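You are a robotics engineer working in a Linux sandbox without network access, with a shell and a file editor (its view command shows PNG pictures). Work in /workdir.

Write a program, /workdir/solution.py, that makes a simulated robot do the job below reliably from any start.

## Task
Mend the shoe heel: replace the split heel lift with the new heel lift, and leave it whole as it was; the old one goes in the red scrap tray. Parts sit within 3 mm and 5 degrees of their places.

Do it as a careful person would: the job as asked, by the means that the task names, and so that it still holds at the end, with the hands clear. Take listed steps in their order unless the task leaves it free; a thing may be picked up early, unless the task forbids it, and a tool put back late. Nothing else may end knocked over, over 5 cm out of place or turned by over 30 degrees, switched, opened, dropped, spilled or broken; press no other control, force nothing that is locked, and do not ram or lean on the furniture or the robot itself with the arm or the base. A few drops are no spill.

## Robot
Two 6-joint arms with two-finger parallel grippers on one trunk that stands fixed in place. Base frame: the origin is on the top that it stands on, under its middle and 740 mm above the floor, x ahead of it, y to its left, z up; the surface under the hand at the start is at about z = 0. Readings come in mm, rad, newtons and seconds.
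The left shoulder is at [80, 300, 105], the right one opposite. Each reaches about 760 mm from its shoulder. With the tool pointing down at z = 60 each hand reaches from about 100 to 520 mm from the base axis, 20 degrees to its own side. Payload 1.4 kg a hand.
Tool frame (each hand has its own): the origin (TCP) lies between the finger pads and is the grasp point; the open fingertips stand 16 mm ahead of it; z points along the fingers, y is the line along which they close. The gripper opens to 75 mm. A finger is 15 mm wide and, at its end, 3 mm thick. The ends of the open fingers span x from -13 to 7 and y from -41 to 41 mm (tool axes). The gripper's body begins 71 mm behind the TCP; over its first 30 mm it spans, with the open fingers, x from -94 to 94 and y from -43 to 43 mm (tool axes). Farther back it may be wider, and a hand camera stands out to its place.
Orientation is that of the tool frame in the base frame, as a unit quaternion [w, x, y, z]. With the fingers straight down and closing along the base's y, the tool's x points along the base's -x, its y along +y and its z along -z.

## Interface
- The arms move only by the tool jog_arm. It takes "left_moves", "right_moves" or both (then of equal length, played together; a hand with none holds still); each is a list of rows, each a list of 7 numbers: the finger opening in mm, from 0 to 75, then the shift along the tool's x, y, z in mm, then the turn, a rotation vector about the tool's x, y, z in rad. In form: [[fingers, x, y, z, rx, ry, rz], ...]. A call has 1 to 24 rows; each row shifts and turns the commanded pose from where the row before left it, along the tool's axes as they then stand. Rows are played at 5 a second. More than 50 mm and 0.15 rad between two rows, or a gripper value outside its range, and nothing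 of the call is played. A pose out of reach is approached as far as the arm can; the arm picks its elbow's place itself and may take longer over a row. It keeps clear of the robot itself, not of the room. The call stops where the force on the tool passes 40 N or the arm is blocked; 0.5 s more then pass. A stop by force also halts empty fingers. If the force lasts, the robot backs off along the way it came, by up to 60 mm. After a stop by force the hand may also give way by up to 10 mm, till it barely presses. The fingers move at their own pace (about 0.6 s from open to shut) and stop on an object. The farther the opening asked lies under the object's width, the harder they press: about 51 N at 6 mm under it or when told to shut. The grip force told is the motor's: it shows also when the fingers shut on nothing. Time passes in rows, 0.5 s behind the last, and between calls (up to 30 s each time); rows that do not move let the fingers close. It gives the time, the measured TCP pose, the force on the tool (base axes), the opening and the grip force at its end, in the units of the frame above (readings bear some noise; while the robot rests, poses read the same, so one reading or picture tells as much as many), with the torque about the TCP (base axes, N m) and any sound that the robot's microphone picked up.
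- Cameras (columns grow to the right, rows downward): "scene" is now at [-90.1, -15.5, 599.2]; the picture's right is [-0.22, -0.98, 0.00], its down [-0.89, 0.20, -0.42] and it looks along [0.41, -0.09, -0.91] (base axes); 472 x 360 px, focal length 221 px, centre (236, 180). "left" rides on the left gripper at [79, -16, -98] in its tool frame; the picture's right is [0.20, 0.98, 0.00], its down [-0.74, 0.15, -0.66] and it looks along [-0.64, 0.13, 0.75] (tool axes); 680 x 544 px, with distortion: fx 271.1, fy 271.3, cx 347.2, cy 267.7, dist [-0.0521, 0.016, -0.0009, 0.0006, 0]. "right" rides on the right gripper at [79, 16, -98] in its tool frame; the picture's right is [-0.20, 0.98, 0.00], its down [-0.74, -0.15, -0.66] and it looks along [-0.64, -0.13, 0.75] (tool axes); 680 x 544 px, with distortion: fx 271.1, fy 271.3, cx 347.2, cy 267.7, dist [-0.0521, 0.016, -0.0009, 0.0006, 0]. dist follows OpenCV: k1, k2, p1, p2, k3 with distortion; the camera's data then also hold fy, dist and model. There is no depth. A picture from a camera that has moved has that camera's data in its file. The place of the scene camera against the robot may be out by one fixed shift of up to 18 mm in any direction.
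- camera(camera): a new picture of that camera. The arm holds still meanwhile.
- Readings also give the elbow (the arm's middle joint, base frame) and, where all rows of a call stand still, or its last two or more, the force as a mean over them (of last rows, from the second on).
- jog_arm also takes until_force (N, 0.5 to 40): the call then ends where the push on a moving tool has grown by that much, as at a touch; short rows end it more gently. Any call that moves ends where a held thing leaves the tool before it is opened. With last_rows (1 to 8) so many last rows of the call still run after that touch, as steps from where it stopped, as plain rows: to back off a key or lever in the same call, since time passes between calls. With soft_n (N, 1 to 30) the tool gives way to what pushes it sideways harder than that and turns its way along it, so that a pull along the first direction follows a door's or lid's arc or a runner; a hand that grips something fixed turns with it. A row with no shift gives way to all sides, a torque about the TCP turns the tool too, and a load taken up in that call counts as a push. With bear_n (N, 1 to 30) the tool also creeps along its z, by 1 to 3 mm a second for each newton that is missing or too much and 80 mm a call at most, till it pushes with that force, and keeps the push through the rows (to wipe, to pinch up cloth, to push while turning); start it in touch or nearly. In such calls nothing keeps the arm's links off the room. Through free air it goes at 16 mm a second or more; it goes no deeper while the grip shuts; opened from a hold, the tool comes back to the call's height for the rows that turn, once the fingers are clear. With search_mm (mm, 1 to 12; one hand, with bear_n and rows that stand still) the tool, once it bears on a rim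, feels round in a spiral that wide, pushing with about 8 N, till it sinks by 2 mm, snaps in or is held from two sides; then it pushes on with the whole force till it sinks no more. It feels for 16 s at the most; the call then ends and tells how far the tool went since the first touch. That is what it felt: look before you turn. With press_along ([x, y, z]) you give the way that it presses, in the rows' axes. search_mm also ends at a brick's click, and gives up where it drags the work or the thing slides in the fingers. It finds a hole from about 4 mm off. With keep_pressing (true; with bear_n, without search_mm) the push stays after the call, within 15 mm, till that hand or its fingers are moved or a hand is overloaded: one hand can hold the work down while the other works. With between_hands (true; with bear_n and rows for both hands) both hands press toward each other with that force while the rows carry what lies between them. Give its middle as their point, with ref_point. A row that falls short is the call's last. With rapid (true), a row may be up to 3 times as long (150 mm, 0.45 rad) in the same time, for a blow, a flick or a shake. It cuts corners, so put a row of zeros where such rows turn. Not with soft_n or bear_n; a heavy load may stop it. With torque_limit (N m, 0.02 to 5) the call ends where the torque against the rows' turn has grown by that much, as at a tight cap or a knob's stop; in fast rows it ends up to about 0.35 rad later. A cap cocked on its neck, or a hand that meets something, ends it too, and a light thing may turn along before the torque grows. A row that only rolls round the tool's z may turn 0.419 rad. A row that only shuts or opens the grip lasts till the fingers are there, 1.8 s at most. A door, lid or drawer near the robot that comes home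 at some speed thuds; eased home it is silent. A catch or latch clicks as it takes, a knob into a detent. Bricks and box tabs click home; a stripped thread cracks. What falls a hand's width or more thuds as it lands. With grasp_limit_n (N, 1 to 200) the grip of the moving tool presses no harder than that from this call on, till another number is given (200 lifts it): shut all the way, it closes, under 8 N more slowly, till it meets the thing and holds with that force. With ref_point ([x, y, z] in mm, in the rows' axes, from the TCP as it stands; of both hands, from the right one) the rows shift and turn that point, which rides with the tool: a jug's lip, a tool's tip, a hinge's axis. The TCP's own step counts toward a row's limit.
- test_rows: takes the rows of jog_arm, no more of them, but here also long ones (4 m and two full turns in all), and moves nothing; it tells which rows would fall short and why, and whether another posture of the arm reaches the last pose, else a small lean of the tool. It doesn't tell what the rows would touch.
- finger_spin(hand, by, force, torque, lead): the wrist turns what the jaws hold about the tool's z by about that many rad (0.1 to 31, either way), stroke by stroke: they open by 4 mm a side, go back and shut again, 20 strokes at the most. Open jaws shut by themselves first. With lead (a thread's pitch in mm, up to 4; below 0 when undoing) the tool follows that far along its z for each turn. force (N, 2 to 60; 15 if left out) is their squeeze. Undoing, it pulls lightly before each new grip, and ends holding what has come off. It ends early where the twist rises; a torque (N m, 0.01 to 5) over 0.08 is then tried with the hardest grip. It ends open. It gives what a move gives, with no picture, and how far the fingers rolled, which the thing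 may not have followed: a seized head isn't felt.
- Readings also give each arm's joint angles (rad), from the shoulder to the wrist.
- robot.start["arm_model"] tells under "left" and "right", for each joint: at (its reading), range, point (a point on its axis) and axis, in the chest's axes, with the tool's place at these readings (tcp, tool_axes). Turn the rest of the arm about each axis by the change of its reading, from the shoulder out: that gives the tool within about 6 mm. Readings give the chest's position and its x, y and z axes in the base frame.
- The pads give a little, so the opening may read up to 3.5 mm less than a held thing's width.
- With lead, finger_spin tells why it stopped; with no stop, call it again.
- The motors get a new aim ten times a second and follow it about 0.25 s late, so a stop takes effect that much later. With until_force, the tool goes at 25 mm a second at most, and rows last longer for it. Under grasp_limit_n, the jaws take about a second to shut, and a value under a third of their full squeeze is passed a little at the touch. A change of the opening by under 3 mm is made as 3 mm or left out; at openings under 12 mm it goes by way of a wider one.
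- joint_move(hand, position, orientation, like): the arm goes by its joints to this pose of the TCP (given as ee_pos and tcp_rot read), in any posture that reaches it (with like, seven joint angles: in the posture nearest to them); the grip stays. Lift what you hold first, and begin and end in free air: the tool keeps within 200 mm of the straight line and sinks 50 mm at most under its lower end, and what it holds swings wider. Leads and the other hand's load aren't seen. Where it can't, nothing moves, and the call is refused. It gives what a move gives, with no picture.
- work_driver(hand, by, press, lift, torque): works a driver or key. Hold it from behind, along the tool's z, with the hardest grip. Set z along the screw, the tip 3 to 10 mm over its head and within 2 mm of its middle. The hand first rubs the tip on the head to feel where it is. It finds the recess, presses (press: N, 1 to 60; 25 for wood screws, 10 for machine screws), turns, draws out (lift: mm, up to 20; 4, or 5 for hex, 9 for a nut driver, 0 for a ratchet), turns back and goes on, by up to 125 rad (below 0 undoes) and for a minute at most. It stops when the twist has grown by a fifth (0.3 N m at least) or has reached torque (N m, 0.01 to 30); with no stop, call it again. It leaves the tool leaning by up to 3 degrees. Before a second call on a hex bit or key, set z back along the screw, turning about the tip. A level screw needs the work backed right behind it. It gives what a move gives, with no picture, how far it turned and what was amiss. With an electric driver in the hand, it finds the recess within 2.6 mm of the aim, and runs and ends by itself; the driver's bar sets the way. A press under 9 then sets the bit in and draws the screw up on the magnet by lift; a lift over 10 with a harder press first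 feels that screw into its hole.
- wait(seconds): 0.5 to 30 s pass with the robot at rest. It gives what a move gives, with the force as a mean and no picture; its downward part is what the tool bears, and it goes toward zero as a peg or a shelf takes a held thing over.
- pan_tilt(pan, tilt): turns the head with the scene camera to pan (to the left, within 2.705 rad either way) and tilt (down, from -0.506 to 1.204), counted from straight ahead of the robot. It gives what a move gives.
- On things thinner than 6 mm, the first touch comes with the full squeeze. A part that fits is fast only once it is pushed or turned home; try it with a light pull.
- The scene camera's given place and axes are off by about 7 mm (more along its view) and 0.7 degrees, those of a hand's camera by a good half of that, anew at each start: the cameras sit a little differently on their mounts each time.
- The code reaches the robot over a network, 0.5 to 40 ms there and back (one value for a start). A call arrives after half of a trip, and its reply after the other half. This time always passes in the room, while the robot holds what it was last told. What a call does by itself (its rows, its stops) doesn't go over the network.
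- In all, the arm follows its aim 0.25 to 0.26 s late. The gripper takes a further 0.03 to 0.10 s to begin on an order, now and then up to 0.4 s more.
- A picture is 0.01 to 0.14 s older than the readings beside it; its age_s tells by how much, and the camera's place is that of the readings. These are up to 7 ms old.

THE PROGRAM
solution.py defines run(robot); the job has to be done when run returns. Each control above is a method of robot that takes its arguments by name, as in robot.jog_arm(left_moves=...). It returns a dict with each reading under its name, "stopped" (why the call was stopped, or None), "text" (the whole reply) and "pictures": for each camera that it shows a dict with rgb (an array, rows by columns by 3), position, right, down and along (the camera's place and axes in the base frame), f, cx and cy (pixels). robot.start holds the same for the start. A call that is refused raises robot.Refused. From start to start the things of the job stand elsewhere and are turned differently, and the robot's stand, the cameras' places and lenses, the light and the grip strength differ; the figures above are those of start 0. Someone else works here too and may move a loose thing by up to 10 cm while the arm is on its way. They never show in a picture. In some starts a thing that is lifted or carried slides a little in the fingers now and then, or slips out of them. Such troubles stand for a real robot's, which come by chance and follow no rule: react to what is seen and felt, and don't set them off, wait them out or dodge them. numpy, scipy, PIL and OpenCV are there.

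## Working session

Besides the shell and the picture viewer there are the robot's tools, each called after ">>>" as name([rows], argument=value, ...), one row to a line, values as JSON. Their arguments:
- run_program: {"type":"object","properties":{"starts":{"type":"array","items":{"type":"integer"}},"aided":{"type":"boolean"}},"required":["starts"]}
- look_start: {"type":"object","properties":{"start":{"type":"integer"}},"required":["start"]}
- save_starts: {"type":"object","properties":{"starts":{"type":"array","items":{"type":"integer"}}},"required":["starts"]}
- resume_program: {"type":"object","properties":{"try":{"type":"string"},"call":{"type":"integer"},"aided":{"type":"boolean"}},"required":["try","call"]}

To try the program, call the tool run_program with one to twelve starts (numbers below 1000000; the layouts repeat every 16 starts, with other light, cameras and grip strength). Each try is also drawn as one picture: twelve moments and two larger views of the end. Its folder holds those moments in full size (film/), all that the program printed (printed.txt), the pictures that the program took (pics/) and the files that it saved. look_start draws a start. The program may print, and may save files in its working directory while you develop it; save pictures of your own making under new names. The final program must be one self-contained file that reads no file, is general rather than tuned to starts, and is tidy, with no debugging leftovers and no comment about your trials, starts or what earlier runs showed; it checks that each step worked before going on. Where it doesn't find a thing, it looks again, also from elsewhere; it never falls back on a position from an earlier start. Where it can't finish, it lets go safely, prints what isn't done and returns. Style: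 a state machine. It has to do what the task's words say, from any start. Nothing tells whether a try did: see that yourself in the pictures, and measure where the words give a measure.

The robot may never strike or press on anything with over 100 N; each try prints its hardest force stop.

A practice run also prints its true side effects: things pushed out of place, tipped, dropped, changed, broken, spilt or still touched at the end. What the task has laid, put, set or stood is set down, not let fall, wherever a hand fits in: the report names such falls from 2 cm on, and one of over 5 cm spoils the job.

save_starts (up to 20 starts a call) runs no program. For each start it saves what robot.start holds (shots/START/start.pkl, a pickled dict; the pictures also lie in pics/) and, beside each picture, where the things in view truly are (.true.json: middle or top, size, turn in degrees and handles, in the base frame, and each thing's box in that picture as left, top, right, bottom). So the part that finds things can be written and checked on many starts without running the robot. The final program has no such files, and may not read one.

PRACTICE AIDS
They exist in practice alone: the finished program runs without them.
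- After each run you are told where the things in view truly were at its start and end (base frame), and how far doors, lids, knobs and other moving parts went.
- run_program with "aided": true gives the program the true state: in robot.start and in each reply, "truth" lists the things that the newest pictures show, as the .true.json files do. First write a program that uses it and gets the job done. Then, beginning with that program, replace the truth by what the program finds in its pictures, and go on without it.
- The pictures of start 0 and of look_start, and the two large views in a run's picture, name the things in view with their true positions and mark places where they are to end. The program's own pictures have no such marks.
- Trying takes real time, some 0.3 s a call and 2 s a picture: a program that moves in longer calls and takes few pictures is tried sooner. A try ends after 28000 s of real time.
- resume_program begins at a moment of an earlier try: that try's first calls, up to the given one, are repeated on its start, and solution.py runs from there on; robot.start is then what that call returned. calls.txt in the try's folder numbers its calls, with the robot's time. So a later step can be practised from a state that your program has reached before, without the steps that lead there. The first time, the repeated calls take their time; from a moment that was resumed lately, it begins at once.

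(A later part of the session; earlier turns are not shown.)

```bash
cd /workdir && cat src/g_job.py; cat dev_hook.py; cat build.sh
```

```text
# ---------------------------------------------------------------- the job

Grip = namedtuple('Grip', 'merit room hand turn pose')


class Job:
    """The state machine: each state does one step, checks it and returns the next state."""

    def __init__(self, robot):
        self.robot, self.world = robot, World()
        self.left, self.right = self.hands = [Hand(robot, side, self.world) for side in ('left', 'right')]
        self.scrapped = self.clicked = False
        self.tried = Counter()

    def run(self):
        state, steps, failures = self.survey, 0, 0
        while state and steps < MOST_STEPS and failures < MOST_FAILURES:
            steps += 1
            try:
                state = state()
            except (Trouble, self.robot.Refused) as trouble:
                print(f'{state.__name__}: {trouble}')
                state, failures = self.recover, failures + 1
        if state:
            self.give_up()

    # ---- what is to be done

    def holder(self):
        return next((hand for hand in self.hands if hand.held), None)

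    def owner(self, part):
        """The hand that brings a part to where it belongs."""
        return self.right if part == SPLIT else self.left

    def wanted(self):
        """The part that is to be moved next."""
        stack = self.world.stack
        if stack != MENDED[:len(stack)]:
            return stack[-1]
        if not self.scrapped:
            return SPLIT
        return MENDED[len(stack)] if len(stack) < len(MENDED) else None

    def use(self, hand):
        for other in self.hands:
            if other is not hand:
                other.rest()
        return hand

    def seat_for(self, hand, layer):
        return hand.stand @ frame(Z * height_of(self.world.stack[:layer]))

    def tray_pose(self, hand, in_hand):
        """A pose for the old lift in the tray at which the hand can hold it, or None."""
        points = gripper_points(hand.side, SPLIT.width)
        way = hand.chain.bearing(self.world.tray[:3, 3]) + np.pi - heading(inverse(in_hand))
        for turn in np.array([0, 45, -45, 90, -90]) * DEG:
            pose = frame(self.world.tray[:3, 3] + Z * TRAY_FLOOR, Z * (way + turn)) @ frame(-centre_of(SPLIT) * X)
            if hand.room_at(pose @ inverse(in_hand), points) > 10:
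                return pose
        return None

    def can_deliver(self, hand, part, in_hand, spare=0.0):
        """Whether a hand that holds a part like this can put it where it belongs."""
        if part == SPLIT:
            return self.tray_pose(hand, in_hand) is not None
        grip = inverse(in_hand)
        return (hand is self.left and finger_room(in_hand) > -1 and -5 * DEG < np.arcsin(grip[0, 2]) < 32 * DEG
                and abs(wrapped(heading(grip) - np.pi)) < 20 * DEG
                and all(hand.chain.solve(raised(hand.stand @ grip, height)) is not None
                        for height in (0, PIN_TOP + 18 + spare)))

    def grips_for(self, hand, part, pose, direct=False):
        """Ways to grip a lying part, the best first: room round the hand counts, and not having to regrip."""
        points, grips = gripper_points(hand.side, WIDE), []
        for turn in (0,) if direct else (0, 180, 90, -90):
            for pitch in (15, 20, 25) if direct else (15, 20, 10, 25, 5, 30, 0, -10, -20):
                grip = grip_on(part, turn * DEG, pitch * DEG)
                room = hand.room_at(pose @ grip, points, part)
                if room > 2:
                    delivers = room > ENOUGH_ROOM and self.can_deliver(hand, part, inverse(grip), 15)
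                    merit = min(room, 14) + 7 * delivers + 5 * (hand is self.owner(part)) - 0.1 * abs(pitch - 15)
                    merit -= 2 * (turn % 180 != 0) + 5 * self.tried[part, hand.side, turn]
                    if delivers or not direct:
                        grips.append(Grip(merit, room, hand, turn, grip))
        return sorted(grips, key=lambda grip: -grip.merit)

    def drags_for(self, part, pose):
        """Ways to drag a lying part away from what cramps it: merit, hand, its pose on the part, and the way."""
        for angle in np.arange(12) * 30 * DEG:
            way = frame(turn=Z * angle)[:3, 0]
            touch = carry(pose, centre_of(part) + Z * part.height / 2) + 12 * way
            blocks = self.left.obstacles(part)
            track = [clearance((touch + share * DRAG * way) * [1, 1, 0] + 3 * Z, blocks) for share in (0, 0.3, 0.6, 1)]
            if min(track[1:]) < min(track[0] + 5, 35):
                continue
            openness = min(clearance(touch + DRAG * way + 60 * Z, blocks), 100)
            for hand in self.hands:
                points = gripper_points(hand.side, 0.0)
                for turn in np.arange(-120, 121, 30) * DEG:
                    for pitch in (-20, -5, 10, 25):
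                        tool = touch_on(touch, hand.chain.bearing(touch) + turn, pitch * DEG)
                        room = hand.room_at(tool, points, part)
                        if room > 5 and hand.room_at(frame(DRAG * way) @ tool, points, part) > 5:
                            merit = min(room, 20) + 0.3 * openness - 0.05 * abs(pitch - 10) - abs(turn)
                            yield merit - 5 * self.tried[part, hand.side, round(angle, 1)], hand, inverse(pose) @ tool, way

    def scene_shots(self):
        for hand in self.hands:
            hand.rest()
        for pan in (0.3, -0.3):
            self.robot.pan_tilt(pan=pan, tilt=1.15)
            yield Shot(self.robot.camera(camera='scene')['pictures']['scene'])

    # ---- states

    def survey(self):
        """Find the stand, the tray, the leaflet and the new lift."""
        for hand in self.hands:
            if not hand.calibrate(self.robot.start['pictures'][hand.side]):
                hand.rest()
                hand.calibrate(self.robot.camera(camera=hand.side)['pictures'][hand.side])
            if not hand.resting:
                hand.glide(hand.around(280, hand.chain.bearing(hand.tool[:3, 3]), 185, 15 * DEG), 30)
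        shots = list(self.scene_shots())
        stands = [(sight_stand(shot, WORN, WORKPLACE, 400, True), shot) for shot in shots]
        stands = [level(shot.pose @ fit.pose, SEAT_Z) for fit, shot in stands if scores(fit, 0.82)]
        trays = [tray for shot in shots[::-1] if (tray := TopView(shot, WORKPLACE + 20 * Z, 600, 4).tray()) is not None]
        if not stands or not trays:
            raise Trouble('the shoe or the tray is not in sight')
        self.left.stand = self.right.stand = stands[0]
        self.world.tray = trays[0]
        self.world.fixed += filter(None, [TopView(shots[0], WORKPLACE + 250 * X, 600, 5).leaflet()])
        found = sight_parts(shots[0], NEW, WORKPLACE, 450, True)
        if found and found[0][0] > 0.9:
            self.world.lying[NEW] = found[0][1]
        return self.choose

    def choose(self):
        hand, part = self.holder(), self.wanted()
        if self.world.tray is None:
            return self.survey
        if hand:
            if hand.held != part or not self.can_deliver(hand, part, hand.in_hand):
                return self.park
            return self.scrap if part == SPLIT else self.put_on
        if part is None:
            return self.finish if self.clicked else self.press_home
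        if part in self.world.stack:
            return self.take_off
        return self.pick_up if part in self.world.lying else self.search

    def take_off(self):
        """Grip the top part of the heel by its sides and draw it off the pins."""
        stack = self.world.stack
        part, layer = stack[-1], len(stack) - 1
        hand = self.use(self.owner(part))
        turn = 0.0 if hand is self.left else np.pi
        grips = [grip_on(part, turn, pitch * DEG, STACK_GRIP_ROOM) for pitch in (15, 18, 21, 24, 27, 30)]
        grip = next((grip for grip in grips
                     if hand.chain.solve(raised(self.seat_for(hand, layer) @ grip, 50)) is not None), grips[-1])

        def goal(first=False):
            self.check_heel(hand, whole=first, search=first)
            return self.seat_for(hand, layer) @ grip

        hand.grip(WIDE)
        hand.travel(hand.over(self.seat_for(hand, layer) @ grip, 195))
        hand.glide(raised(goal(first=True), 22))
        self.home_in(hand, goal, [3.0, 2.0, 1.3])
        hand.at_heel = hand.offset, hand.stand
        hand.close_on(part, self.seat_for(hand, layer))
        start = hand.tool
        clear = PIN_TOP - height_of(stack[:layer]) + 8
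        for pull in (clear + 8, clear + 30, clear + 55):
            hand.glide(hand.over(start, start[2, 3] + pull), 6, free=False)
            if hand.tool[2, 3] - start[2, 3] > clear:
                break
        else:
            hand.let_go()
            raise Trouble(f'the {part.name} does not come off')
        stack.pop()
        self.clicked = False
        hand.glide(hand.over(start, 190))
        self.check_heel(hand)
        return self.choose

    def check_heel(self, hand, measure=True, **how):
        if not hand.see_stand(hand.look(measure), self.world.stack, **how):
            raise Trouble('the heel does not look as it should')

    def home_in(self, hand, goal, within):
        """Come down on a goal that is measured anew each time, until the hand is close enough to it."""
        target = goal()
        for attempt in range(8):
            hand.approach(target)
            target = goal()
            miss = carry(inverse(hand.stand), [hand.tool[:3, 3], target[:3, 3]])
            slack = 1 + max(attempt - 2, 0) * 0.25
            if (np.abs(miss[0] - miss[1]) < slack * np.array(within)).all() and size(gap(hand.tool, target), 9, 2 * DEG) < slack:
                return
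        raise Trouble('the hand does not get close enough')

    def park(self):
        """Set the held part down on bare table, turned so that it can be taken from there to where it belongs."""
        hand = self.use(self.holder())
        part, owner = hand.held, self.owner(hand.held)
        outward = (65, 95, 35, 0, -30) if hand is owner else (-45, -70, -25)
        for bearing in np.array(outward) * DEG * hand.outward:
            hand.travel(hand.around(280 if hand is owner else 340, bearing, 185, 15 * DEG))
            view = TopView(hand.look(), hand.tool[:3, 3] * [1, 1, 0], 200, 2.0)
            room, places = view.room()[::6, ::6].ravel(), view.places[::6, ::6].reshape(-1, 3)
            merit = np.minimum(room, 62) - 0.05 * np.linalg.norm(places - hand.tool[:3, 3] * [1, 1, 0], axis=1)
            for place in [places[k] for k in np.argsort(-merit) if room[k] > 50][:40]:
                for turn in np.array([0, 30, -30, 60, -60, 90, -90]) * DEG:
                    pose = frame(place, Z * (owner.chain.bearing(place) + turn))
                    tool = pose @ inverse(hand.in_hand)
                    if (hand.room_at(tool, gripper_points(hand.side, WIDE)) > 20
                            and self.grips_for(owner, part, pose, direct=True)):
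                        self.world.lying[part] = hand.set_down(pose)
                        return self.choose
        raise Trouble(f'there is no room to set the {part.name} down')

    def scrap(self):
        """Lay the split lift in the tray."""
        hand = self.use(self.holder())
        for attempt in range(3):
            above = hand.over(self.tray_pose(hand, hand.in_hand) @ inverse(hand.in_hand), 170)
            hand.travel(above)
            tray = TopView(hand.look(), self.world.tray[:3, 3] + 20 * Z, 260, 3.0).tray()
            if tray is None:
                self.robot.pan_tilt(pan=-0.4, tilt=1.15)
                hand.rest()
                shot = Shot(self.robot.camera(camera='scene')['pictures']['scene'])
                tray = TopView(shot, WORKPLACE + 20 * Z, 600, 4).tray()
                self.world.tray = self.world.tray if tray is None else tray
                raise Trouble('the tray is not where it was')
            moved, self.world.tray = np.linalg.norm(tray[:3, 3] - self.world.tray[:3, 3]), tray
            if not self.can_deliver(hand, SPLIT, hand.in_hand):
                return self.choose
            if moved < 25:
                break
        self.world.lying[SPLIT] = hand.set_down(self.tray_pose(hand, hand.in_hand), SPLIT.width + 10)
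        hand.glide(hand.over(hand.tool, 130))
        hand.grip(WIDE)
        shot = hand.look()
        self.note(hand, shot, SPLIT, hand.see_part(shot, SPLIT, self.world.lying[SPLIT]))
        return self.choose

    def note(self, hand, shot, part, pose):
        """Take note of where a picture shows a part: nowhere, on the pins, in the tray or lying loose."""
        self.world.lying.pop(part, None)
        if pose is None:
            return
        self.world.leads.pop(part, None)
        if size(gap(self.seat_for(hand, len(self.world.stack)), pose), 5, 8 * DEG) < 1:
            self.world.stack.append(part)
            return
        tray = TopView(shot, pose[:3, 3] * [1, 1, 0] + 20 * Z, 140, 3.0).tray() if part == SPLIT else None
        if tray is not None and np.abs(carry(inverse(tray) @ pose, centre_of(part)))[:2].max() < 42 and tilt(pose) < 12 * DEG:
            self.scrapped = True
        else:
            self.world.lying[part] = pose

    def search(self):
        """Look for the wanted part: where it was last, wherever the head camera suggests, then all round."""
        part = self.wanted()
        leads = list(self.world.leads.pop(part, []))
        leads += [place * [1, 1, 0] for place in leads]
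        found = [pair for shot in self.scene_shots() for pair in sight_parts(shot, part, WORKPLACE, 500, True)]
        found.sort(key=lambda pair: -pair[0])
        leads = [pose[:3, 3] for score, pose in found if score > 0.9][:2] + leads
        leads += list(carry(raised(self.left.stand, -SEAT_Z), [[20, 90, 0], [-70, 70, 0], [140, 90, 0]]))
        leads += [pose[:3, 3] for score, pose in found if 0.75 < score <= 0.9][:3]
        leads += [hand.around(radius, hand.outward * bearing * DEG, 0, 0)[:3, 3] for hand in (self.owner(part), *self.hands)
                  for radius in (220, 380) for bearing in (-60, -20, 20, 60, 100)]
        seen = []
        for place in leads:
            if all(np.linalg.norm(place - other) > 25 for other in seen) and self.inspect(part, place):
                return self.choose
            seen.append(place)
        raise Trouble(f'the {part.name} is nowhere to be seen')

    def inspect(self, part, place, distances=(200, 260)):
        """Look closely for a part round a place; tells whether it is there."""
        for hand in sorted(self.hands, key=lambda hand: np.linalg.norm(place - hand.chain.foot) - 150 * (hand is self.owner(part))):
            viewpoint = hand.viewpoint(place, distances)
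            if viewpoint is not None:
                self.use(hand).travel(viewpoint)
                shot = hand.look()
                hand.see_stand(shot, self.world.stack, whole=True)
                found = [pose for score, pose in sight_parts(shot, part, place, 170) if score > 0.78]
                self.note(hand, shot, part, found[0] if found else None)
                return bool(found)
        return False

    def locate(self, hand, part):
        """Measure anew where a part lies that the hand is coming down on."""
        shot, last = hand.look(), self.world.lying[part]
        pose = hand.see_part(shot, part, last)
        if pose is None:
            found = [pose for score, pose in sight_parts(shot, part, last[:3, 3], 50) if score > 0.78]
            if not found or size(gap(found[0], last), 30, 15 * DEG) > 1:
                raise Trouble(f'the {part.name} is not where it was')
            pose = found[0]
        self.world.lying[part] = pose
        return pose

    def pick_up(self):
        """Look at the wanted part where it lies, and grip it."""
        part, lying = self.wanted(), self.world.lying
        last = lying.pop(part)[:3, 3]
        if not self.inspect(part, last):
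            self.world.leads[part] = [last + 70 * way for way in (X, -X, Y, -Y)]
        if part not in lying:
            return self.choose
        grips = [grip for hand in self.hands for grip in self.grips_for(hand, part, lying[part])]
        grip = max(grips, key=lambda grip: grip.merit, default=None)
        if (grip is None or grip.room < ENOUGH_ROOM or grip.merit < 5) and self.tried[part, 'drag'] < 3:
            return self.draw_out
        if grip is None:
            raise Trouble(f'no hand can get at the {part.name}')
        hand = self.use(grip.hand)
        self.tried[part, hand.side, grip.turn] += 1
        hand.travel(raised(lying[part] @ grip.pose, 40))
        hand.glide(raised(self.locate(hand, part) @ grip.pose, 18))
        self.home_in(hand, lambda: self.locate(hand, part) @ grip.pose, [2.5, 2.5, 2.0])
        hand.close_on(part, lying[part])
        self.tried.clear()
        del lying[part]
        hand.glide(raised(hand.tool, 40))
        hand.look()
        return self.choose

    def draw_out(self):
        """Lay the shut fingers on a part that lies too cramped for a grip, and drag it into the open."""
        part, lying = self.wanted(), self.world.lying
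        self.tried[part, 'drag'] += 1
        _, hand, touch, way = max(self.drags_for(part, lying[part]), key=lambda drag: drag[0], default=[None] * 4)
        if hand is None:
            raise Trouble(f'no finger can get at the {part.name}')
        self.use(hand).grip(0.0)
        hand.travel(raised(lying[part] @ touch, 45))
        hand.approach(raised(self.locate(hand, part) @ touch, 6))
        hand.touch_down(20)
        hand.bear_down([way * DRAG / 12] * 12, 5)
        hand.glide(hand.over(hand.tool, 130), free=False)
        hand.grip(WIDE)
        lying[part] = frame(DRAG * way) @ lying[part]
        return self.choose

    def over_heel(self, hand, place):
        """Bring the left hand high over the heel, where it knows its way from taking the parts off."""
        hand.offset, hand.stand = hand.at_heel
        self.use(hand).travel(hand.over(hand.stand @ place, 195))
        self.check_heel(hand)

    def put_on(self):
        """Bring the held part's holes over the pins and push it down on to the stack."""
        hand, stack = self.left, self.world.stack
        part = hand.held

        def goal():
            self.check_heel(hand)
            return hand.stand @ frame([0.5, 0, PIN_TOP + 2.5]) @ inverse(hand.in_hand)

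        def height():
            hand.see_stand(hand.look(measure=False), stack)
            return gap(hand.stand, hand.tool @ hand.in_hand)[2]

        self.over_heel(hand, inverse(hand.in_hand))
        if not self.can_deliver(hand, part, hand.in_hand):
            return self.choose
        self.home_in(hand, goal, [1.0, 1.0, 1.8])
        hand.sounds = ''
        hand.push_down(12, 1.5)
        above = height()
        if above > ON_PINS:
            hand.bear_down(np.zeros((2, 3)), 10, search_mm=4)
            above = height()
        if above > ON_PINS:
            raise Trouble(f'the {part.name} missed the pins')
        hand.push_down(max(above - height_of(stack), 0) + 8)
        if height() > height_of(stack) + 2.5:
            hand.press(15)
        self.clicked = part == TIP and 'snap' in hand.sounds
        pose = hand.let_go()
        shot = hand.look()
        hand.see_stand(shot, stack + [part])
        self.note(hand, shot, part, hand.see_part(shot, part, pose))
        return self.choose

    def press_home(self):
        """Press on the middle of the tip with shut fingers until it clicks."""
        hand, touch = self.left, touch_on(Z * (height_of(MENDED) + 8), 0.0, 15 * DEG)

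        def goal():
            self.check_heel(hand)
            return hand.stand @ touch

        self.over_heel(hand, touch)
        self.home_in(hand, goal, [2.0, 1.5, 3.0])
        hand.grip(0.0)
        hand.sounds = ''
        hand.touch_down(20)
        hand.press(32)
        self.clicked = 'snap' in hand.sounds
        hand.glide(hand.over(hand.tool, 195), free=False)
        hand.grip(WIDE)
        if not self.clicked:
            raise Trouble('the tip did not click')
        return self.choose

    def recover(self):
        """Get the hands up and free after a step that failed."""
        for hand in self.hands:
            if not hand.resting:
                hand.relax()
                if hand.held in self.world.stack:
                    hand.held = None
                if not hand.held:
                    hand.grip(WIDE)
                hand.glide(hand.over(hand.tool, min(hand.tool[2, 3] + 45, 195)), free=False)
        return self.choose

    def finish(self):
        """Look the heel over once more and take the hands away."""
        self.over_heel(self.left, grip_on(TIP, 0.0, 15 * DEG))
        for hand in self.hands:
            hand.rest()
        print('The heel is mended and the split lift lies in the tray.')

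    def give_up(self):
        """Set down what is held, take the hands away and tell what is left to do."""
        for step in (self.recover, self.park, self.lay_down, self.recover, self.left.rest, self.right.rest):
            if self.holder() or step not in (self.park, self.lay_down):
                with suppress(Trouble, self.robot.Refused):
                    step()
        stack = self.world.stack
        done = {'take the split lift off the heel': SPLIT not in stack, 'lay the split lift in the tray': self.scrapped,
                **{f'put the {part.name} on': stack[:k + 1] == MENDED[:k + 1] for k, part in enumerate(MENDED)},
                'press the tip home': self.clicked, 'check the mended heel': False}
        print('Not done: ' + '; '.join(step for step, is_done in done.items() if not is_done) + '.')

    def lay_down(self):
        """Lower what is held just where the hand is, and let go."""
        hand = self.holder()
        hand.touch_down(250)
        hand.let_go()


def run(robot):
    Job(robot).run()


# ---- DEV
import re as _re, time as _time
np.set_printoptions(precision=1, suppress=True, linewidth=200)
VERBOSE = True
_log = []
def _p(*a):
    line = ' '.join(str(x) for x in a); _log.append(line)
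class _Spy:
    def __init__(s, r): s.r = r; s.start = r.start; s.Refused = r.Refused; s.t = 0; s.n = 0; s.truth = {}
    def __getattr__(s, name):
        def call(**kw):
            rep = getattr(s.r, name)(**kw); s.t = rep.get('time', s.t); s.n += 1
            for t in rep.get('truth', []):
                if 'centre' in t: s.truth[t['name']] = t
            extra = {k: v for k, v in rep.items() if not _re.match(r'(left|right|chest|head|time|text|pictures|truth|age|stops)', k) and v}
            h = kw.get('hand') or kw.get('camera') or next((k[:-6] for k in kw if k.endswith('_moves')), None)
            if name == 'camera': _p(f'   #{s.n} camera', h, extra or '')
            elif h: _p(f'   #{s.n} {s.t}', name, h, len(kw.get(h+'_moves', [])), rep[h+'_ee_pos'], 'F', rep.get(h+'_mean force', rep[h+'_ft_force']), 'T', rep[h+'_ft_torque'], 'g', rep[h+'_opening'], rep[h+'_grasp_force'], extra or '')
            return rep
        return call
def _g(e): return f'{e[:3]} {e[3:]/DEG}'
def _wrap(cls, name, after):
    f = getattr(cls, name)
    def w(self, *a, **k):
        out = f(self, *a, **k); after(self, out, *a, **k); return out
    w.__name__ = name; setattr(cls, name, w)
_fit = fit_model; _last = []
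def fit_model(*a, **k):
    f = _fit(*a, **k)
    if f: _last.append(f'{f.score:.2f}/{f.count}')
    return f
def _fits():
    s = ' '.join(_last[-7:]); _last.clear(); return s
_wrap(Hand, 'see_stand', lambda s, o, *a, **k: _p('      stand', o, _fits(), s.stand[:3, 3], round(heading(s.stand)/DEG, 1), 'off', s.offset/DEG, ('held@stand ' + _g(gap(s.stand, s.tool@s.in_hand))) if s.held else ''))
_wrap(Hand, 'see_held', lambda s, o, *a: _p('      held', s.held.name, _fits(), 'tips', carry(inverse(s.in_hand), Z*16), 'rot', turn_of(inverse(s.in_hand)@inverse(pointing_down((0, 0, 0), 0)))/DEG, 'tint', [round(float(v), 2) for v in a[0].top_tint(s.held, inverse(s.mount)@s.in_hand)]))
_wrap(Hand, 'see_part', lambda s, o, *a: _p('      part', a[1].name, _fits(), None if o is None else (o[:3, 3], round(heading(o)/DEG), round(tilt(o)/DEG), np.round(a[0].top_tint(a[1], inverse(a[0].pose)@o), 2).tolist())))
_wrap(Hand, 'approach', lambda s, o, g: _p('      approach err', (s.tool-g)[:3, 3]))
_wrap(Hand, 'push_down', lambda s, o, *a: _p('      push', a, round(o, 1), 'lag', (1e3*(s.chain.solve(s.aim, s.motors, -1)-s.motors)).round()))
_wrap(Job, 'inspect', lambda s, o, part, place, *a: _p('    inspect', part.name, place, o, _fits(), s.world.lying[part][:3, 3] if part in s.world.lying else ''))
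_wrap(Job, 'grips_for', lambda s, o, h, part, pose, direct=False: direct or _p('    grips', h.side, [(round(float(m), 1), round(float(r)), t, round(np.arcsin(-g[2, 0])/DEG)) for m, r, _, t, g in o[:4]]))
def _state(name):
    f = getattr(Job, name)
    def w(self):
        part = self.holder().held if self.holder() else self.wanted()
        _save(self); _p(f'== {name} {part.name if part else ""} t={self.robot.t} #{self.robot.n}'); _seq.append(f'{name}:{part.name.split()[0] if part else ""}#{self.robot.n}')
        try: return f(self)
        except Exception as e: _p('   !!', repr(e), _fits()); _seq[-1] += '!'; raise
    w.__name__ = name; setattr(Job, name, w)
_seq = []
for _n in ('survey', 'take_off', 'park', 'scrap', 'search', 'pick_up', 'put_on', 'press_home', 'recover', 'finish', 'turn_over', 'draw_out', 'check'):
    if hasattr(Job, _n): _state(_n)
import pickle as _pk
_PARTS = {p.name: p for p in (TIP, SOUND, SPLIT, NEW)}
def _enc(x):
    if isinstance(x, Part): return ('#P', x.name)
    if isinstance(x, Block): return ('#B', tuple(x))
    if isinstance(x, dict): return ('#C' if isinstance(x, Counter) else '#D', [(_enc(k), _enc(v)) for k, v in x.items() if k not in ('pictures', 'truth')])
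    if isinstance(x, (list, tuple, set)): return ('#' + type(x).__name__, [_enc(v) for v in x])
    return x
def _dec(x):
    if not isinstance(x, tuple): return x
    t, v = x
    if t == '#P': return _PARTS[v]
    if t == '#B': return Block(*v)
    if t in ('#D', '#C'): return (Counter if t == '#C' else dict)({_dec(k): _dec(w) for k, w in v})
    return {'#list': list, '#tuple': tuple, '#set': set}[t](_dec(w) for w in v)
_states = {}
def _own(o): return _enc({k: v for k, v in vars(o).items() if k not in ('robot', 'world', 'chain', 'left', 'right', 'hands')})
def _save(job): _states[job.robot.n] = _pk.dumps((_enc(job.robot.start), [_own(o) for o in (job, job.world, job.left, job.right)]))
RESUME = FIRST = None
def run(robot):
    spy = _Spy(robot)
    if RESUME:
        start, own = _pk.loads(RESUME[1]); spy.start = _dec(start); spy.n = RESUME[0]
    job = Job(spy)
    if RESUME:
        for o, d in zip((job, job.world, job.left, job.right), own): vars(o).update(_dec(d))
        job.survey = job.choose
    try: FIRST(job) if FIRST else job.run()
    finally:
        _pk.dump(_states, open('states.pkl', 'wb')); open('log.txt', 'w').write('\n'.join(_log)); print(' '.join(_seq))
#!/bin/bash
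cd /workdir
python3 - "$@" <<'PY'
import glob,sys
s='\n\n\n'.join(open(f).read().strip('\n') for f in sorted(glob.glob('src/[a-z]_*.py')))+'\n'
for f in sys.argv[1:]: s+=open(f).read()
compile(s,'solution.py','exec'); open('solution.py','w').write(s); print(s.count('\n'),'lines')
PY
```

View /workdir/start0/pics/000_scene.png

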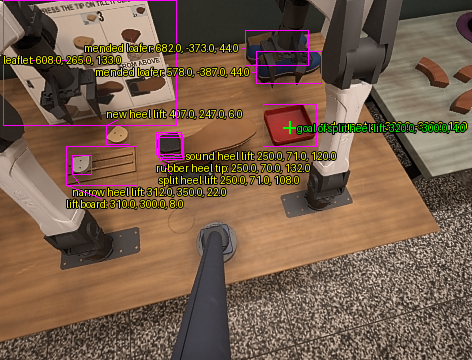

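```bash
cd /workdir && ls; ls runs | tail -20; ls runs/027_start28; cat tmp/sub.py; cat tmp/lib.py; cat tmp/fake.py; cat lg.sh lg2.sh resume.sh
```

```text
ba.py
ba2.py
ba3.py
build.sh
col.py
data
dev_head.py
dev_hook.py
kin.py
lg.sh
lg2.sh
mont.py
pics
resume.sh
runs
shots
solution.py
src
start0
tmp
vis.py
022_start12
023_start13
024_start8
025_start8
026_start13
026_start3
026_start4
026_start8
027_start16
027_start17
027_start18
027_start21
027_start22
027_start23
027_start25
027_start26
027_start27
027_start28
027_start30
027_start31
calls.txt
film
film.png
log.txt
pics
printed.txt
solution.py
states.pkl
def sub(p,a,b,n=1):
    p=p if '/' in p or p.startswith('dev') else next(f for f in __import__('glob').glob('src/*.py') if f.startswith('src/'+p+'_'))
    s=open(p).read(); assert s.count(a)==n,(p,a,s.count(a)); open(p,'w').write(s.replace(a,b))
def between(p,a,b,new):
    f=next(f for f in __import__('glob').glob('src/*.py') if f.startswith('src/'+p+'_'))
    s=open(f).read(); i=s.index(a); k=s.index(b,i) if b else len(s); open(f,'w').write(s[:i]+new+s[k:])
import glob, pickle, sys, json, time, os
for f in sorted(glob.glob('src/[a-z]_*.py')): exec(compile(open(f).read(), f, 'exec'))
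import vis
np.set_printoptions(precision=2,suppress=True,linewidth=170)
def pics(n,cam): return sorted(glob.glob(f'data/{n}/pics/*_{cam}.png'))
def truth(n): return json.load(open(f'data/{n}/truth2.json'))
def tpose(t,part):
    p=frame(t['centre'],Z*t['yaw']*DEG); return p@frame(-centre_of(part))
def drawfit(s,model,pose,box=None,scale=2,gamma=.8,extra=()):
    o=Outline(s,model,pose);px=o.place(pose)[0];c=o.clarities(pose)>.4
    rgb=s.rgb.copy(); rgb[s.covered>0]=rgb[s.covered>0]*.7+[0,0,70]
    return vis.zoom({'rgb':rgb.clip(0,255).astype(np.uint8)},box or (0,0,s.width,s.height),scale,lines=extra,pts=[(px[c],(0,255,0)),(px[~c],(255,0,255))],gamma=gamma)
def tile(ims,cols):
    h=max(i.shape[0] for i in ims);w=max(i.shape[1] for i in ims);W=np.zeros((h*((len(ims)+cols-1)//cols),w*cols,3),np.uint8)
    for k,i in enumerate(ims): W[(k//cols)*h:(k//cols)*h+i.shape[0],(k%cols)*w:(k%cols)*w+i.shape[1]]=i
    return W
def cover_hand(s,hand,mount,opening):
    for side,o in finger_outlines(hand,opening):
        root=np.array([[x,y+opening/2,-66] for x in (-36,10) for y in (0,25)])*[1,side,1]
        s.cover(carry(inverse(mount),np.vstack([o,root])))
    s.cover(carry(inverse(mount),corners_of((-45,-60,-110),(25,60,-62))))
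def handshot(f,hand,opening=75,mounts={}):
    d=os.path.dirname(f); 
    if (d,hand) not in mounts:
        s0=Shot(vis.load(f'{d}/000_{hand}.png')); mounts[d,hand]=inverse(fit_model(s0,finger_model(hand,75),inverse(MOUNTS[hand]),spread(4,.4),20).pose)
    s=Shot(vis.load(f)); cover_hand(s,hand,mounts[d,hand],opening); s.mount=mounts[d,hand]; return s
def runpics(run):
    """call number -> picture file"""
    calls=[l.split() for l in open(f'runs/{run}/calls.txt')]
    ns=[int(c[0]) for c in calls if c[-1]=='camera']
    fs=[f for f in sorted(glob.glob(f'runs/{run}/pics/*.png'),key=lambda f:int(os.path.basename(f).split('_')[0])) if not os.path.basename(f).startswith('000')]
    assert len(ns)==len(fs),(len(ns),len(fs))
    return dict(zip(ns,fs))
exec(open('tmp/lib.py').read())
HEELS={**{k:(250,71) for k in (0,2,3,4,10,11,13,15)},**{k:(250,171) for k in (1,8,14)},5:(150,21),6:(200,21),7:(200,71),9:(250,21),12:(200,-29)}
class FakeRobot:
    def __init__(s,n): s.start=pickle.load(open(f'shots/{n}/start.pkl','rb'))
def true_things(n):
    out={}
    for f in glob.glob(f'shots/{n}/pics/*.true.json'):
        d=json.load(open(f))
        for t in (d if isinstance(d,list) else d.get('things',d.get('truth'))): out[t['name']]=t
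    return out
def fakejob(n):
    j=Job(FakeRobot(n)); h=HEELS[n]
    j.left.stand=j.right.stand=frame([h[0],h[1]-1.9,SEAT_Z],-Z*90*DEG); j.world.tray=frame([h[0]+70,h[1]-371,0]); j.world.stack=[]
    return j
def new_pose(n):
    t=true_things(n)['new heel lift']; return tpose(t,NEW)
#!/bin/bash
# lg.sh run from to
f=runs/$1/log.txt
sed -E -e 's/"[a-z]* joints allow[^]]*\],? ?//' -e "s/'stops so far': [^}]+//" -e 's/\{\}//' -e 's/([0-9]\.[0-9]{2})[0-9]{5,}/\1/g' -e 's/jog_arm //' $f | grep -v 'camera [a-z]* *$' | awk -v a=$2 -v b=$3 '{ if (match($0,/#[0-9]+/)) n=substr($0,RSTART+1,RLENGTH-1)+0; if (n>=a && n<=b) print }' | cut -c1-200
#!/bin/bash
./lg.sh "$@" | grep -v "stand False" | sed -E 's/ T \[[^]]*\]//; s/ tint \[[^]]*\]//; s/(heel lift|heel tip)//; s/  +/ /g; s/array//'
#!/bin/bash
# resume.sh run call [extra hook]
cd /workdir
python3 - "$1" "$2" <<'PY'
import pickle,sys
s=pickle.load(open(f'runs/{sys.argv[1]}/states.pkl','rb')); n=int(sys.argv[2])
open('tmp/resume_hook.py','w').write(f'\nRESUME = ({n}, {s[n]!r})\n')
PY
./build.sh dev_hook.py tmp/resume_hook.py $3
```

```bash
cd /workdir && for r in runs/027_*; do echo "$r"; cat $r/printed.txt | cut -c1-700; done; grep -h -B6 "slipped" runs/0[12]*/log.txt | grep -v camera | sed -E -e 's/"[a-z]* joints allow[^]]*\],? ?//' -e "s/'stops so far': [^}]+//" | cut -c1-220
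```

```text
runs/027_start16
pick_up: the sound heel lift slipped out of the fingers
The heel is mended and the split lift lies in the tray.
survey:rubber#0 take_off:rubber#10 park:rubber#22 take_off:sound#31 park:sound#47 take_off:split#56 scrap:split#69 pick_up:new#82 put_on:new#94 pick_up:sound#108! recover:sound#119 search:sound#122 pick_up:sound#131 put_on:sound#142 pick_up:rubber#159 put_on:rubber#171 press_home:#189 finish:#203
runs/027_start17
pick_up: the new heel lift is not where it was
The heel is mended and the split lift lies in the tray.
survey:rubber#0 take_off:rubber#10 park:rubber#22 take_off:sound#31 park:sound#43 take_off:split#52 scrap:split#73 pick_up:new#86! recover:new#93 pick_up:new#96 park:new#107 pick_up:new#116 put_on:new#129 pick_up:sound#145 put_on:sound#159 pick_up:rubber#174 put_on:rubber#186 press_home:#200 finish:#214
runs/027_start18
The heel is mended and the split lift lies in the tray.
survey:rubber#0 take_off:rubber#10 park:rubber#22 take_off:sound#31 park:sound#43 take_off:split#52 scrap:split#71 pick_up:new#84 park:new#96 pick_up:new#105 put_on:new#118 pick_up:sound#132 put_on:sound#146 pick_up:rubber#167 put_on:rubber#179 press_home:#199 finish:#212
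runs/027_start21
put_on: the new heel lift missed the pins
The heel is mended and the split lift lies in the tray.
survey:rubber#0 take_off:rubber#10 park:rubber#22 take_off:sound#31 park:sound#43 take_off:split#52 scrap:split#65 pick_up:new#80 put_on:new#92! recover:new#102 put_on:new#104 pick_up:sound#119 put_on:sound#131 pick_up:rubber#147 put_on:rubber#159 press_home:#173 finish:#191
runs/027_start22
The heel is mended and the split lift lies in the tray.
survey:rubber#0 take_off:rubber#10 park:rubber#26 take_off:sound#35 park:sound#49 take_off:split#59 scrap:split#76 pick_up:new#89 park:new#101 pick_up:new#110 put_on:new#123 pick_up:sound#141 put_on:sound#155 pick_up:rubber#176 put_on:rubber#188 press_home:#208 finish:#221
runs/027_start23
take_off: the fingers did not close on the split heel lift
The heel is mended and the split lift lies in the tray.
survey:rubber#0 take_off:rubber#10 park:rubber#22 take_off:sound#31 park:sound#42 take_off:split#51! recover:split#65 take_off:split#68 scrap:split#85 pick_up:new#97 put_on:new#109 pick_up:sound#124 put_on:sound#138 pick_up:rubber#158 put_on:rubber#170 finish:#188
runs/027_start25
The heel is mended and the split lift lies in the tray.
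survey:rubber#0 take_off:rubber#10 park:rubber#24 take_off:sound#33 park:sound#45 take_off:split#54 scrap:split#69 pick_up:new#81 put_on:new#93 pick_up:sound#112 put_on:sound#124 pick_up:rubber#137 put_on:rubber#149 press_home:#169 finish:#183
runs/027_start26
The heel is mended and the split lift lies in the tray.
survey:rubber#0 take_off:rubber#10 park:rubber#22 take_off:sound#31 park:sound#43 take_off:split#52 scrap:split#67 pick_up:new#80 park:new#92 pick_up:new#101 put_on:new#114 pick_up:sound#134 put_on:sound#150 pick_up:rubber#169 put_on:rubber#181 press_home:#201 finish:#214
runs/027_start27
The heel is mended and the split lift lies in the tray.
survey:rubber#0 take_off:rubber#10 park:rubber#22 take_off:sound#31 park:sound#43 take_off:split#52 scrap:split#67 pick_up:new#80 put_on:new#92 pick_up:sound#107 put_on:sound#119 pick_up:rubber#138 put_on:rubber#152 press_home:#168 finish:#182
runs/027_start28
take_off: the split heel lift slipped out of the fingers
pick_up: the left hand met something
The heel is mended and the split lift lies in the tray.
survey:rubber#0 take_off:rubber#10 park:rubber#26 take_off:sound#36 park:sound#52 take_off:split#63! recover:split#76 take_off:split#79 scrap:split#90 pick_up:new#105 park:new#120 pick_up:new#130! recover:new#148 pick_up:new#151 put_on:new#162 pick_up:sound#177 put_on:sound#191 pick_up:rubber#209 put_on:rubber#221 press_home:#234 finish:#249
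runs/027_start30
The heel is mended and the split lift lies in the tray.
survey:rubber#0 take_off:rubber#10 park:rubber#22 take_off:sound#31 park:sound#43 take_off:split#52 scrap:split#75 search:new#88 pick_up:new#95 park:new#106 pick_up:new#115 put_on:new#126 pick_up:sound#140 put_on:sound#154 pick_up:rubber#171 put_on:rubber#183 press_home:#201 finish:#214
runs/027_start31
pick_up: the rubber heel tip slipped out of the fingers
The heel is mended and the split lift lies in the tray.
survey:rubber#0 take_off:rubber#10 park:rubber#24 take_off:sound#33 park:sound#45 take_off:split#54 scrap:split#71 pick_up:new#84 park:new#96 pick_up:new#105 put_on:new#116 pick_up:sound#132 put_on:sound#144 pick_up:rubber#161! recover:rubber#172 search:rubber#175 pick_up:rubber#184 put_on:rubber#195 press_home:#213 finish:#226
   !! Trouble('the right hand stopped: stopped in row 8 (right hand): the arm was blocked (hand on something outside); the commanded pose is now the measured one') 
== recover split heel lift t=121.6 #77
   #78 122.3 joint_move right 0 [255.4, 62.9, 129.3] F [-2.7, 1.3, -0.6] T [-0.09, -0.6, -0.05] g 60.5 51.2 {}
   #79 124.3 jog_arm right 7 [255.6, 62.9, 131.1] F [-6.85, -3.99, -20.31] T [0.12, -0.44, 0.15] g 60.5 51.1 {}
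== scrap split heel lift t=124.3 #79
   #80 126.5 jog_arm right 20 [275.6, 40.9, 141.9] F [-0.4, 3.0, -1.2] T [-0.32, -0.07, 0.01] g 0.0 27.4 {'stopped': 'stopped in row 9 (right hand): the arm was blocked; the commanded pose is now the measured one', }
   !! Trouble('the split heel lift slipped out of the fingers') 
--
   #130 185.8 jog_arm left 3 [281.0, 561.8, 19.2] F [0.51, -0.02, 3.96] T [-0.16, 0.11, 0.06] g 55.0 51.2 
   #131 187.5 jog_arm left 6 [282.4, 561.8, 59.1] F [0.07, -0.3, -1.73] T [0.0, 0.01, 0.04] g 55.0 50.7 
      held sound heel lift 0.91/83 tips [ 3.4 -0.5  4.5] rot [ -0.7 -14.5  -0.7] tint [-0.5799999833106995, 0.15000000596046448, 0.009999999776482582]
== put_on sound heel lift t=187.5 #132
   #133 191.9 jog_arm left 23 [307.9, 118.2, 181.0] F [0.9, 0.2, -2.2] T [0.0, -0.03, 0.06] g 0.0 38.6 {'stopped': 'stopped in row 19 (left hand): the held thing left the tool; the commanded pose is now the measured one'
   !! Trouble('the sound heel lift slipped out of the fingers') 
--
   #205 286.0 jog_arm left 3 [183.2, 555.4, 19.9] F [-0.15, -0.48, 2.47] T [-0.11, 0.04, 0.03] g 50.5 56.0 
   #206 287.8 jog_arm left 6 [184.9, 557.5, 61.8] F [0.62, -0.19, -1.56] T [0.06, 0.0, 0.0] g 50.5 56.1 
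      held rubber heel tip 0.93/66 tips [ 3.8 -1.3  8.5] rot [  1.3 -13.    1.1] tint [-1.2000000476837158, -0.18000000715255737, -0.27000001072883606]
== park rubber heel tip t=287.8 #207
   #208 289.5 jog_arm left 8 [186.9, 555.9, 125.7] F [0.7, 0.6, -0.6] T [0.06, 0.02, 0.05] g 0.0 30.0 {'stopped': 'stopped in row 5 (left hand): the held thing left the tool; the commanded pose is now the measured one', 
   !! Trouble('the rubber heel tip slipped out of the fingers') 
--
      held rubber heel tip 0.90/67 tips [ 2.  -1.3  9.7] rot [  1.  -11.4   1. ] tint [-1.1699999570846558, -0.17000000178813934, -0.27000001072883606]
== park rubber heel tip t=522.9 #417
   #418 525.1 jog_arm left 8 [181.8, 543.7, 185.7] F [0.41, -0.31, -1.43] T [0.07, 0.0, 0.05] g 50.5 55.6 
      held rubber heel tip 0.87/67 tips [ 1.4 -1.6 10.4] rot [  0.6 -11.1   0.8] tint [-1.0099999904632568, -0.1899999976158142, -0.28999999165534973]
   #420 526.9 jog_arm left 8 [185.8, 557.6, 76.2] F [-0.4, 0.9, 1.2] T [-0.05, 0.06, -0.03] g 0.0 36.0 {'stopped': 'stopped in row 6 (left hand): the held thing left the tool; the commanded pose is now the measured one',
   !! Trouble('the rubber heel tip slipped out of the fingers') 
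--
   #767 916.6 jog_arm left 3 [186.5, 554.4, 19.6] F [0.72, 0.11, 2.82] T [-0.12, 0.09, 0.03] g 50.5 55.5 
   #768 918.3 jog_arm left 6 [187.9, 553.8, 60.2] F [0.21, -0.2, -1.68] T [0.03, 0.03, 0.02] g 50.5 55.9 
      held rubber heel tip 0.89/67 tips [ 1.5 -1.3  8.1] rot [  1.1 -12.8   0.9] tint [-1.190000057220459, -0.17000000178813934, -0.25999999046325684]
== park rubber heel tip t=918.3 #769
   #770 920.1 jog_arm left 8 [187.6, 553.5, 133.9] F [-0.3, 0.0, -1.8] T [0.05, 0.02, 0.03] g 0.0 29.9 {'stopped': 'stopped in row 5 (left hand): the held thing left the tool; the commanded pose is now the measured one',
   !! Trouble('the rubber heel tip slipped out of the fingers') 
--
      held rubber heel tip 0.91/66 tips [ 3.9 -0.6  5.3] rot [ -0.7 -12.7  -0.3] tint [-0.91, -0.19, -0.27]
   #27 44.0 jog_arm left 8 [182.9, 562.2, 65.9] F [-0.05, 0.14, 1.23] T [0.0, 0.03, 0.0] g 53.1 52.4 
      held rubber heel tip 0.93/66 tips [ 4.1 -0.5  5.2] rot [ -0.6 -12.8  -0.4] tint [-0.94, -0.17, -0.23]
   #29 46.1 jog_arm left 7 [179.4, 563.7, 29.7] F [-0.31, 0.13, 5.45] T [0.06, 0.02, 0.03] g 0.0 40.3 {'stopped': 'stopped in row 7 (left hand): the held thing left the tool; the commanded pose is now the measured one', 
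   !! Trouble('the rubber heel tip slipped out of the fingers') 
--
      held sound heel lift 0.95/82 tips [ 5.5 -0.4  4.6] rot [  0.1 -14.6  -0.3] tint [-0.47, 0.21, 0.06]
   #46 73.1 jog_arm left 9 [103.1, 575.2, 63.9] F [-0.03, 0.12, 1.14] T [-0.06, 0.02, 0.04] g 55.0 52.6 
      held sound heel lift 0.94/82 tips [ 5.3 -0.4  4.7] rot [ -0.1 -14.5  -0.2] tint [-0.62, 0.2, 0.04]
   #48 75.0 jog_arm left 6 [102.2, 579.0, 31.9] F [-0.9, 0.0, 1.8] T [-0.01, 0.04, -0.01] g 0.0 37.0 {'stopped': 'stopped in row 5 (left hand): the held thing left the tool; the commanded pose is now the measured one', '
   !! Trouble('the sound heel lift slipped out of the fingers') 
--
   #116 175.9 jog_arm left 4 [279.5, 556.0, 19.3] F [-0.4, -0.21, 2.89] T [-0.11, -0.05, 0.01] g 74.8 0.0 
      approach err [-2.3 -0.9  1.1]
      part sound heel lift 0.92/83 (array([275. , 559.5,   0.1]), 50, 2, [-0.5299999713897705, 0.17000000178813934, 0.03999999910593033])
   #118 177.4 jog_arm left 3 [281.1, 556.9, 19.0] F [0.45, 0.41, 4.47] T [-0.21, 0.11, 0.0] g 55.2 51.6 
   #119 179.2 jog_arm left 6 [282.4, 557.0, 61.3] F [-0.04, -0.42, -1.54] T [0.05, 0.0, -0.02] g 0.0 39.3 {'stopped': 'stopped in row 6 (left hand): the held thing left the tool; the commanded pose is now the measured on
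   !! Trouble('the sound heel lift slipped out of the fingers') 
--
   #73 108.8 jog_arm right 4 [198.4, -34.1, 124.4] F [0.78, 2.08, 0.94] T [-0.03, 0.02, -0.02] g 75.0 0.0 
      approach err [ 0.3  0.4 -0.3]
      stand True 0.89/113 [201.5 -32.1 103.4] -87.9 off [ 0.   0.   0.1  1.1  2.2 -0.1] 
   #75 110.2 jog_arm right 3 [198.0, -34.0, 124.3] F [0.75, 2.59, 1.0] T [-0.06, -0.02, -0.05] g 57.1 56.0 
   #76 113.2 jog_arm right 10 [198.2, -33.9, 171.6] F [-1.48, -1.8, -2.1] T [0.02, 0.04, -0.03] g 0.0 38.7 {'stopped': 'stopped in row 10 (right hand): the held thing left the tool; the commanded pose is now the measured
   !! Trouble('the split heel lift slipped out of the fingers') 
--
   #169 244.3 jog_arm left 5 [183.3, 564.3, 21.2] F [-0.41, -0.33, 5.02] T [-0.19, -0.11, -0.03] g 74.9 0.2 
      approach err [-0.6 -0.2  2.3]
      part rubber heel tip 0.96/67 (array([177.2, 556.4,   0.9]), 65, 1, [-1.0800000429153442, -0.1899999976158142, -0.25999999046325684])
   #171 245.8 jog_arm left 3 [185.6, 564.7, 20.8] F [0.19, -0.5, 5.27] T [-0.09, 0.15, 0.01] g 50.6 59.5 
   #172 247.3 jog_arm left 6 [186.5, 565.1, 63.2] F [0.33, 0.64, -1.24] T [0.06, -0.01, 0.02] g 0.0 31.1 {'stopped': 'stopped in row 6 (left hand): the held thing left the tool; the commanded pose is now the measured one
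   !! Trouble('the rubber heel tip slipped out of the fingers') 
```

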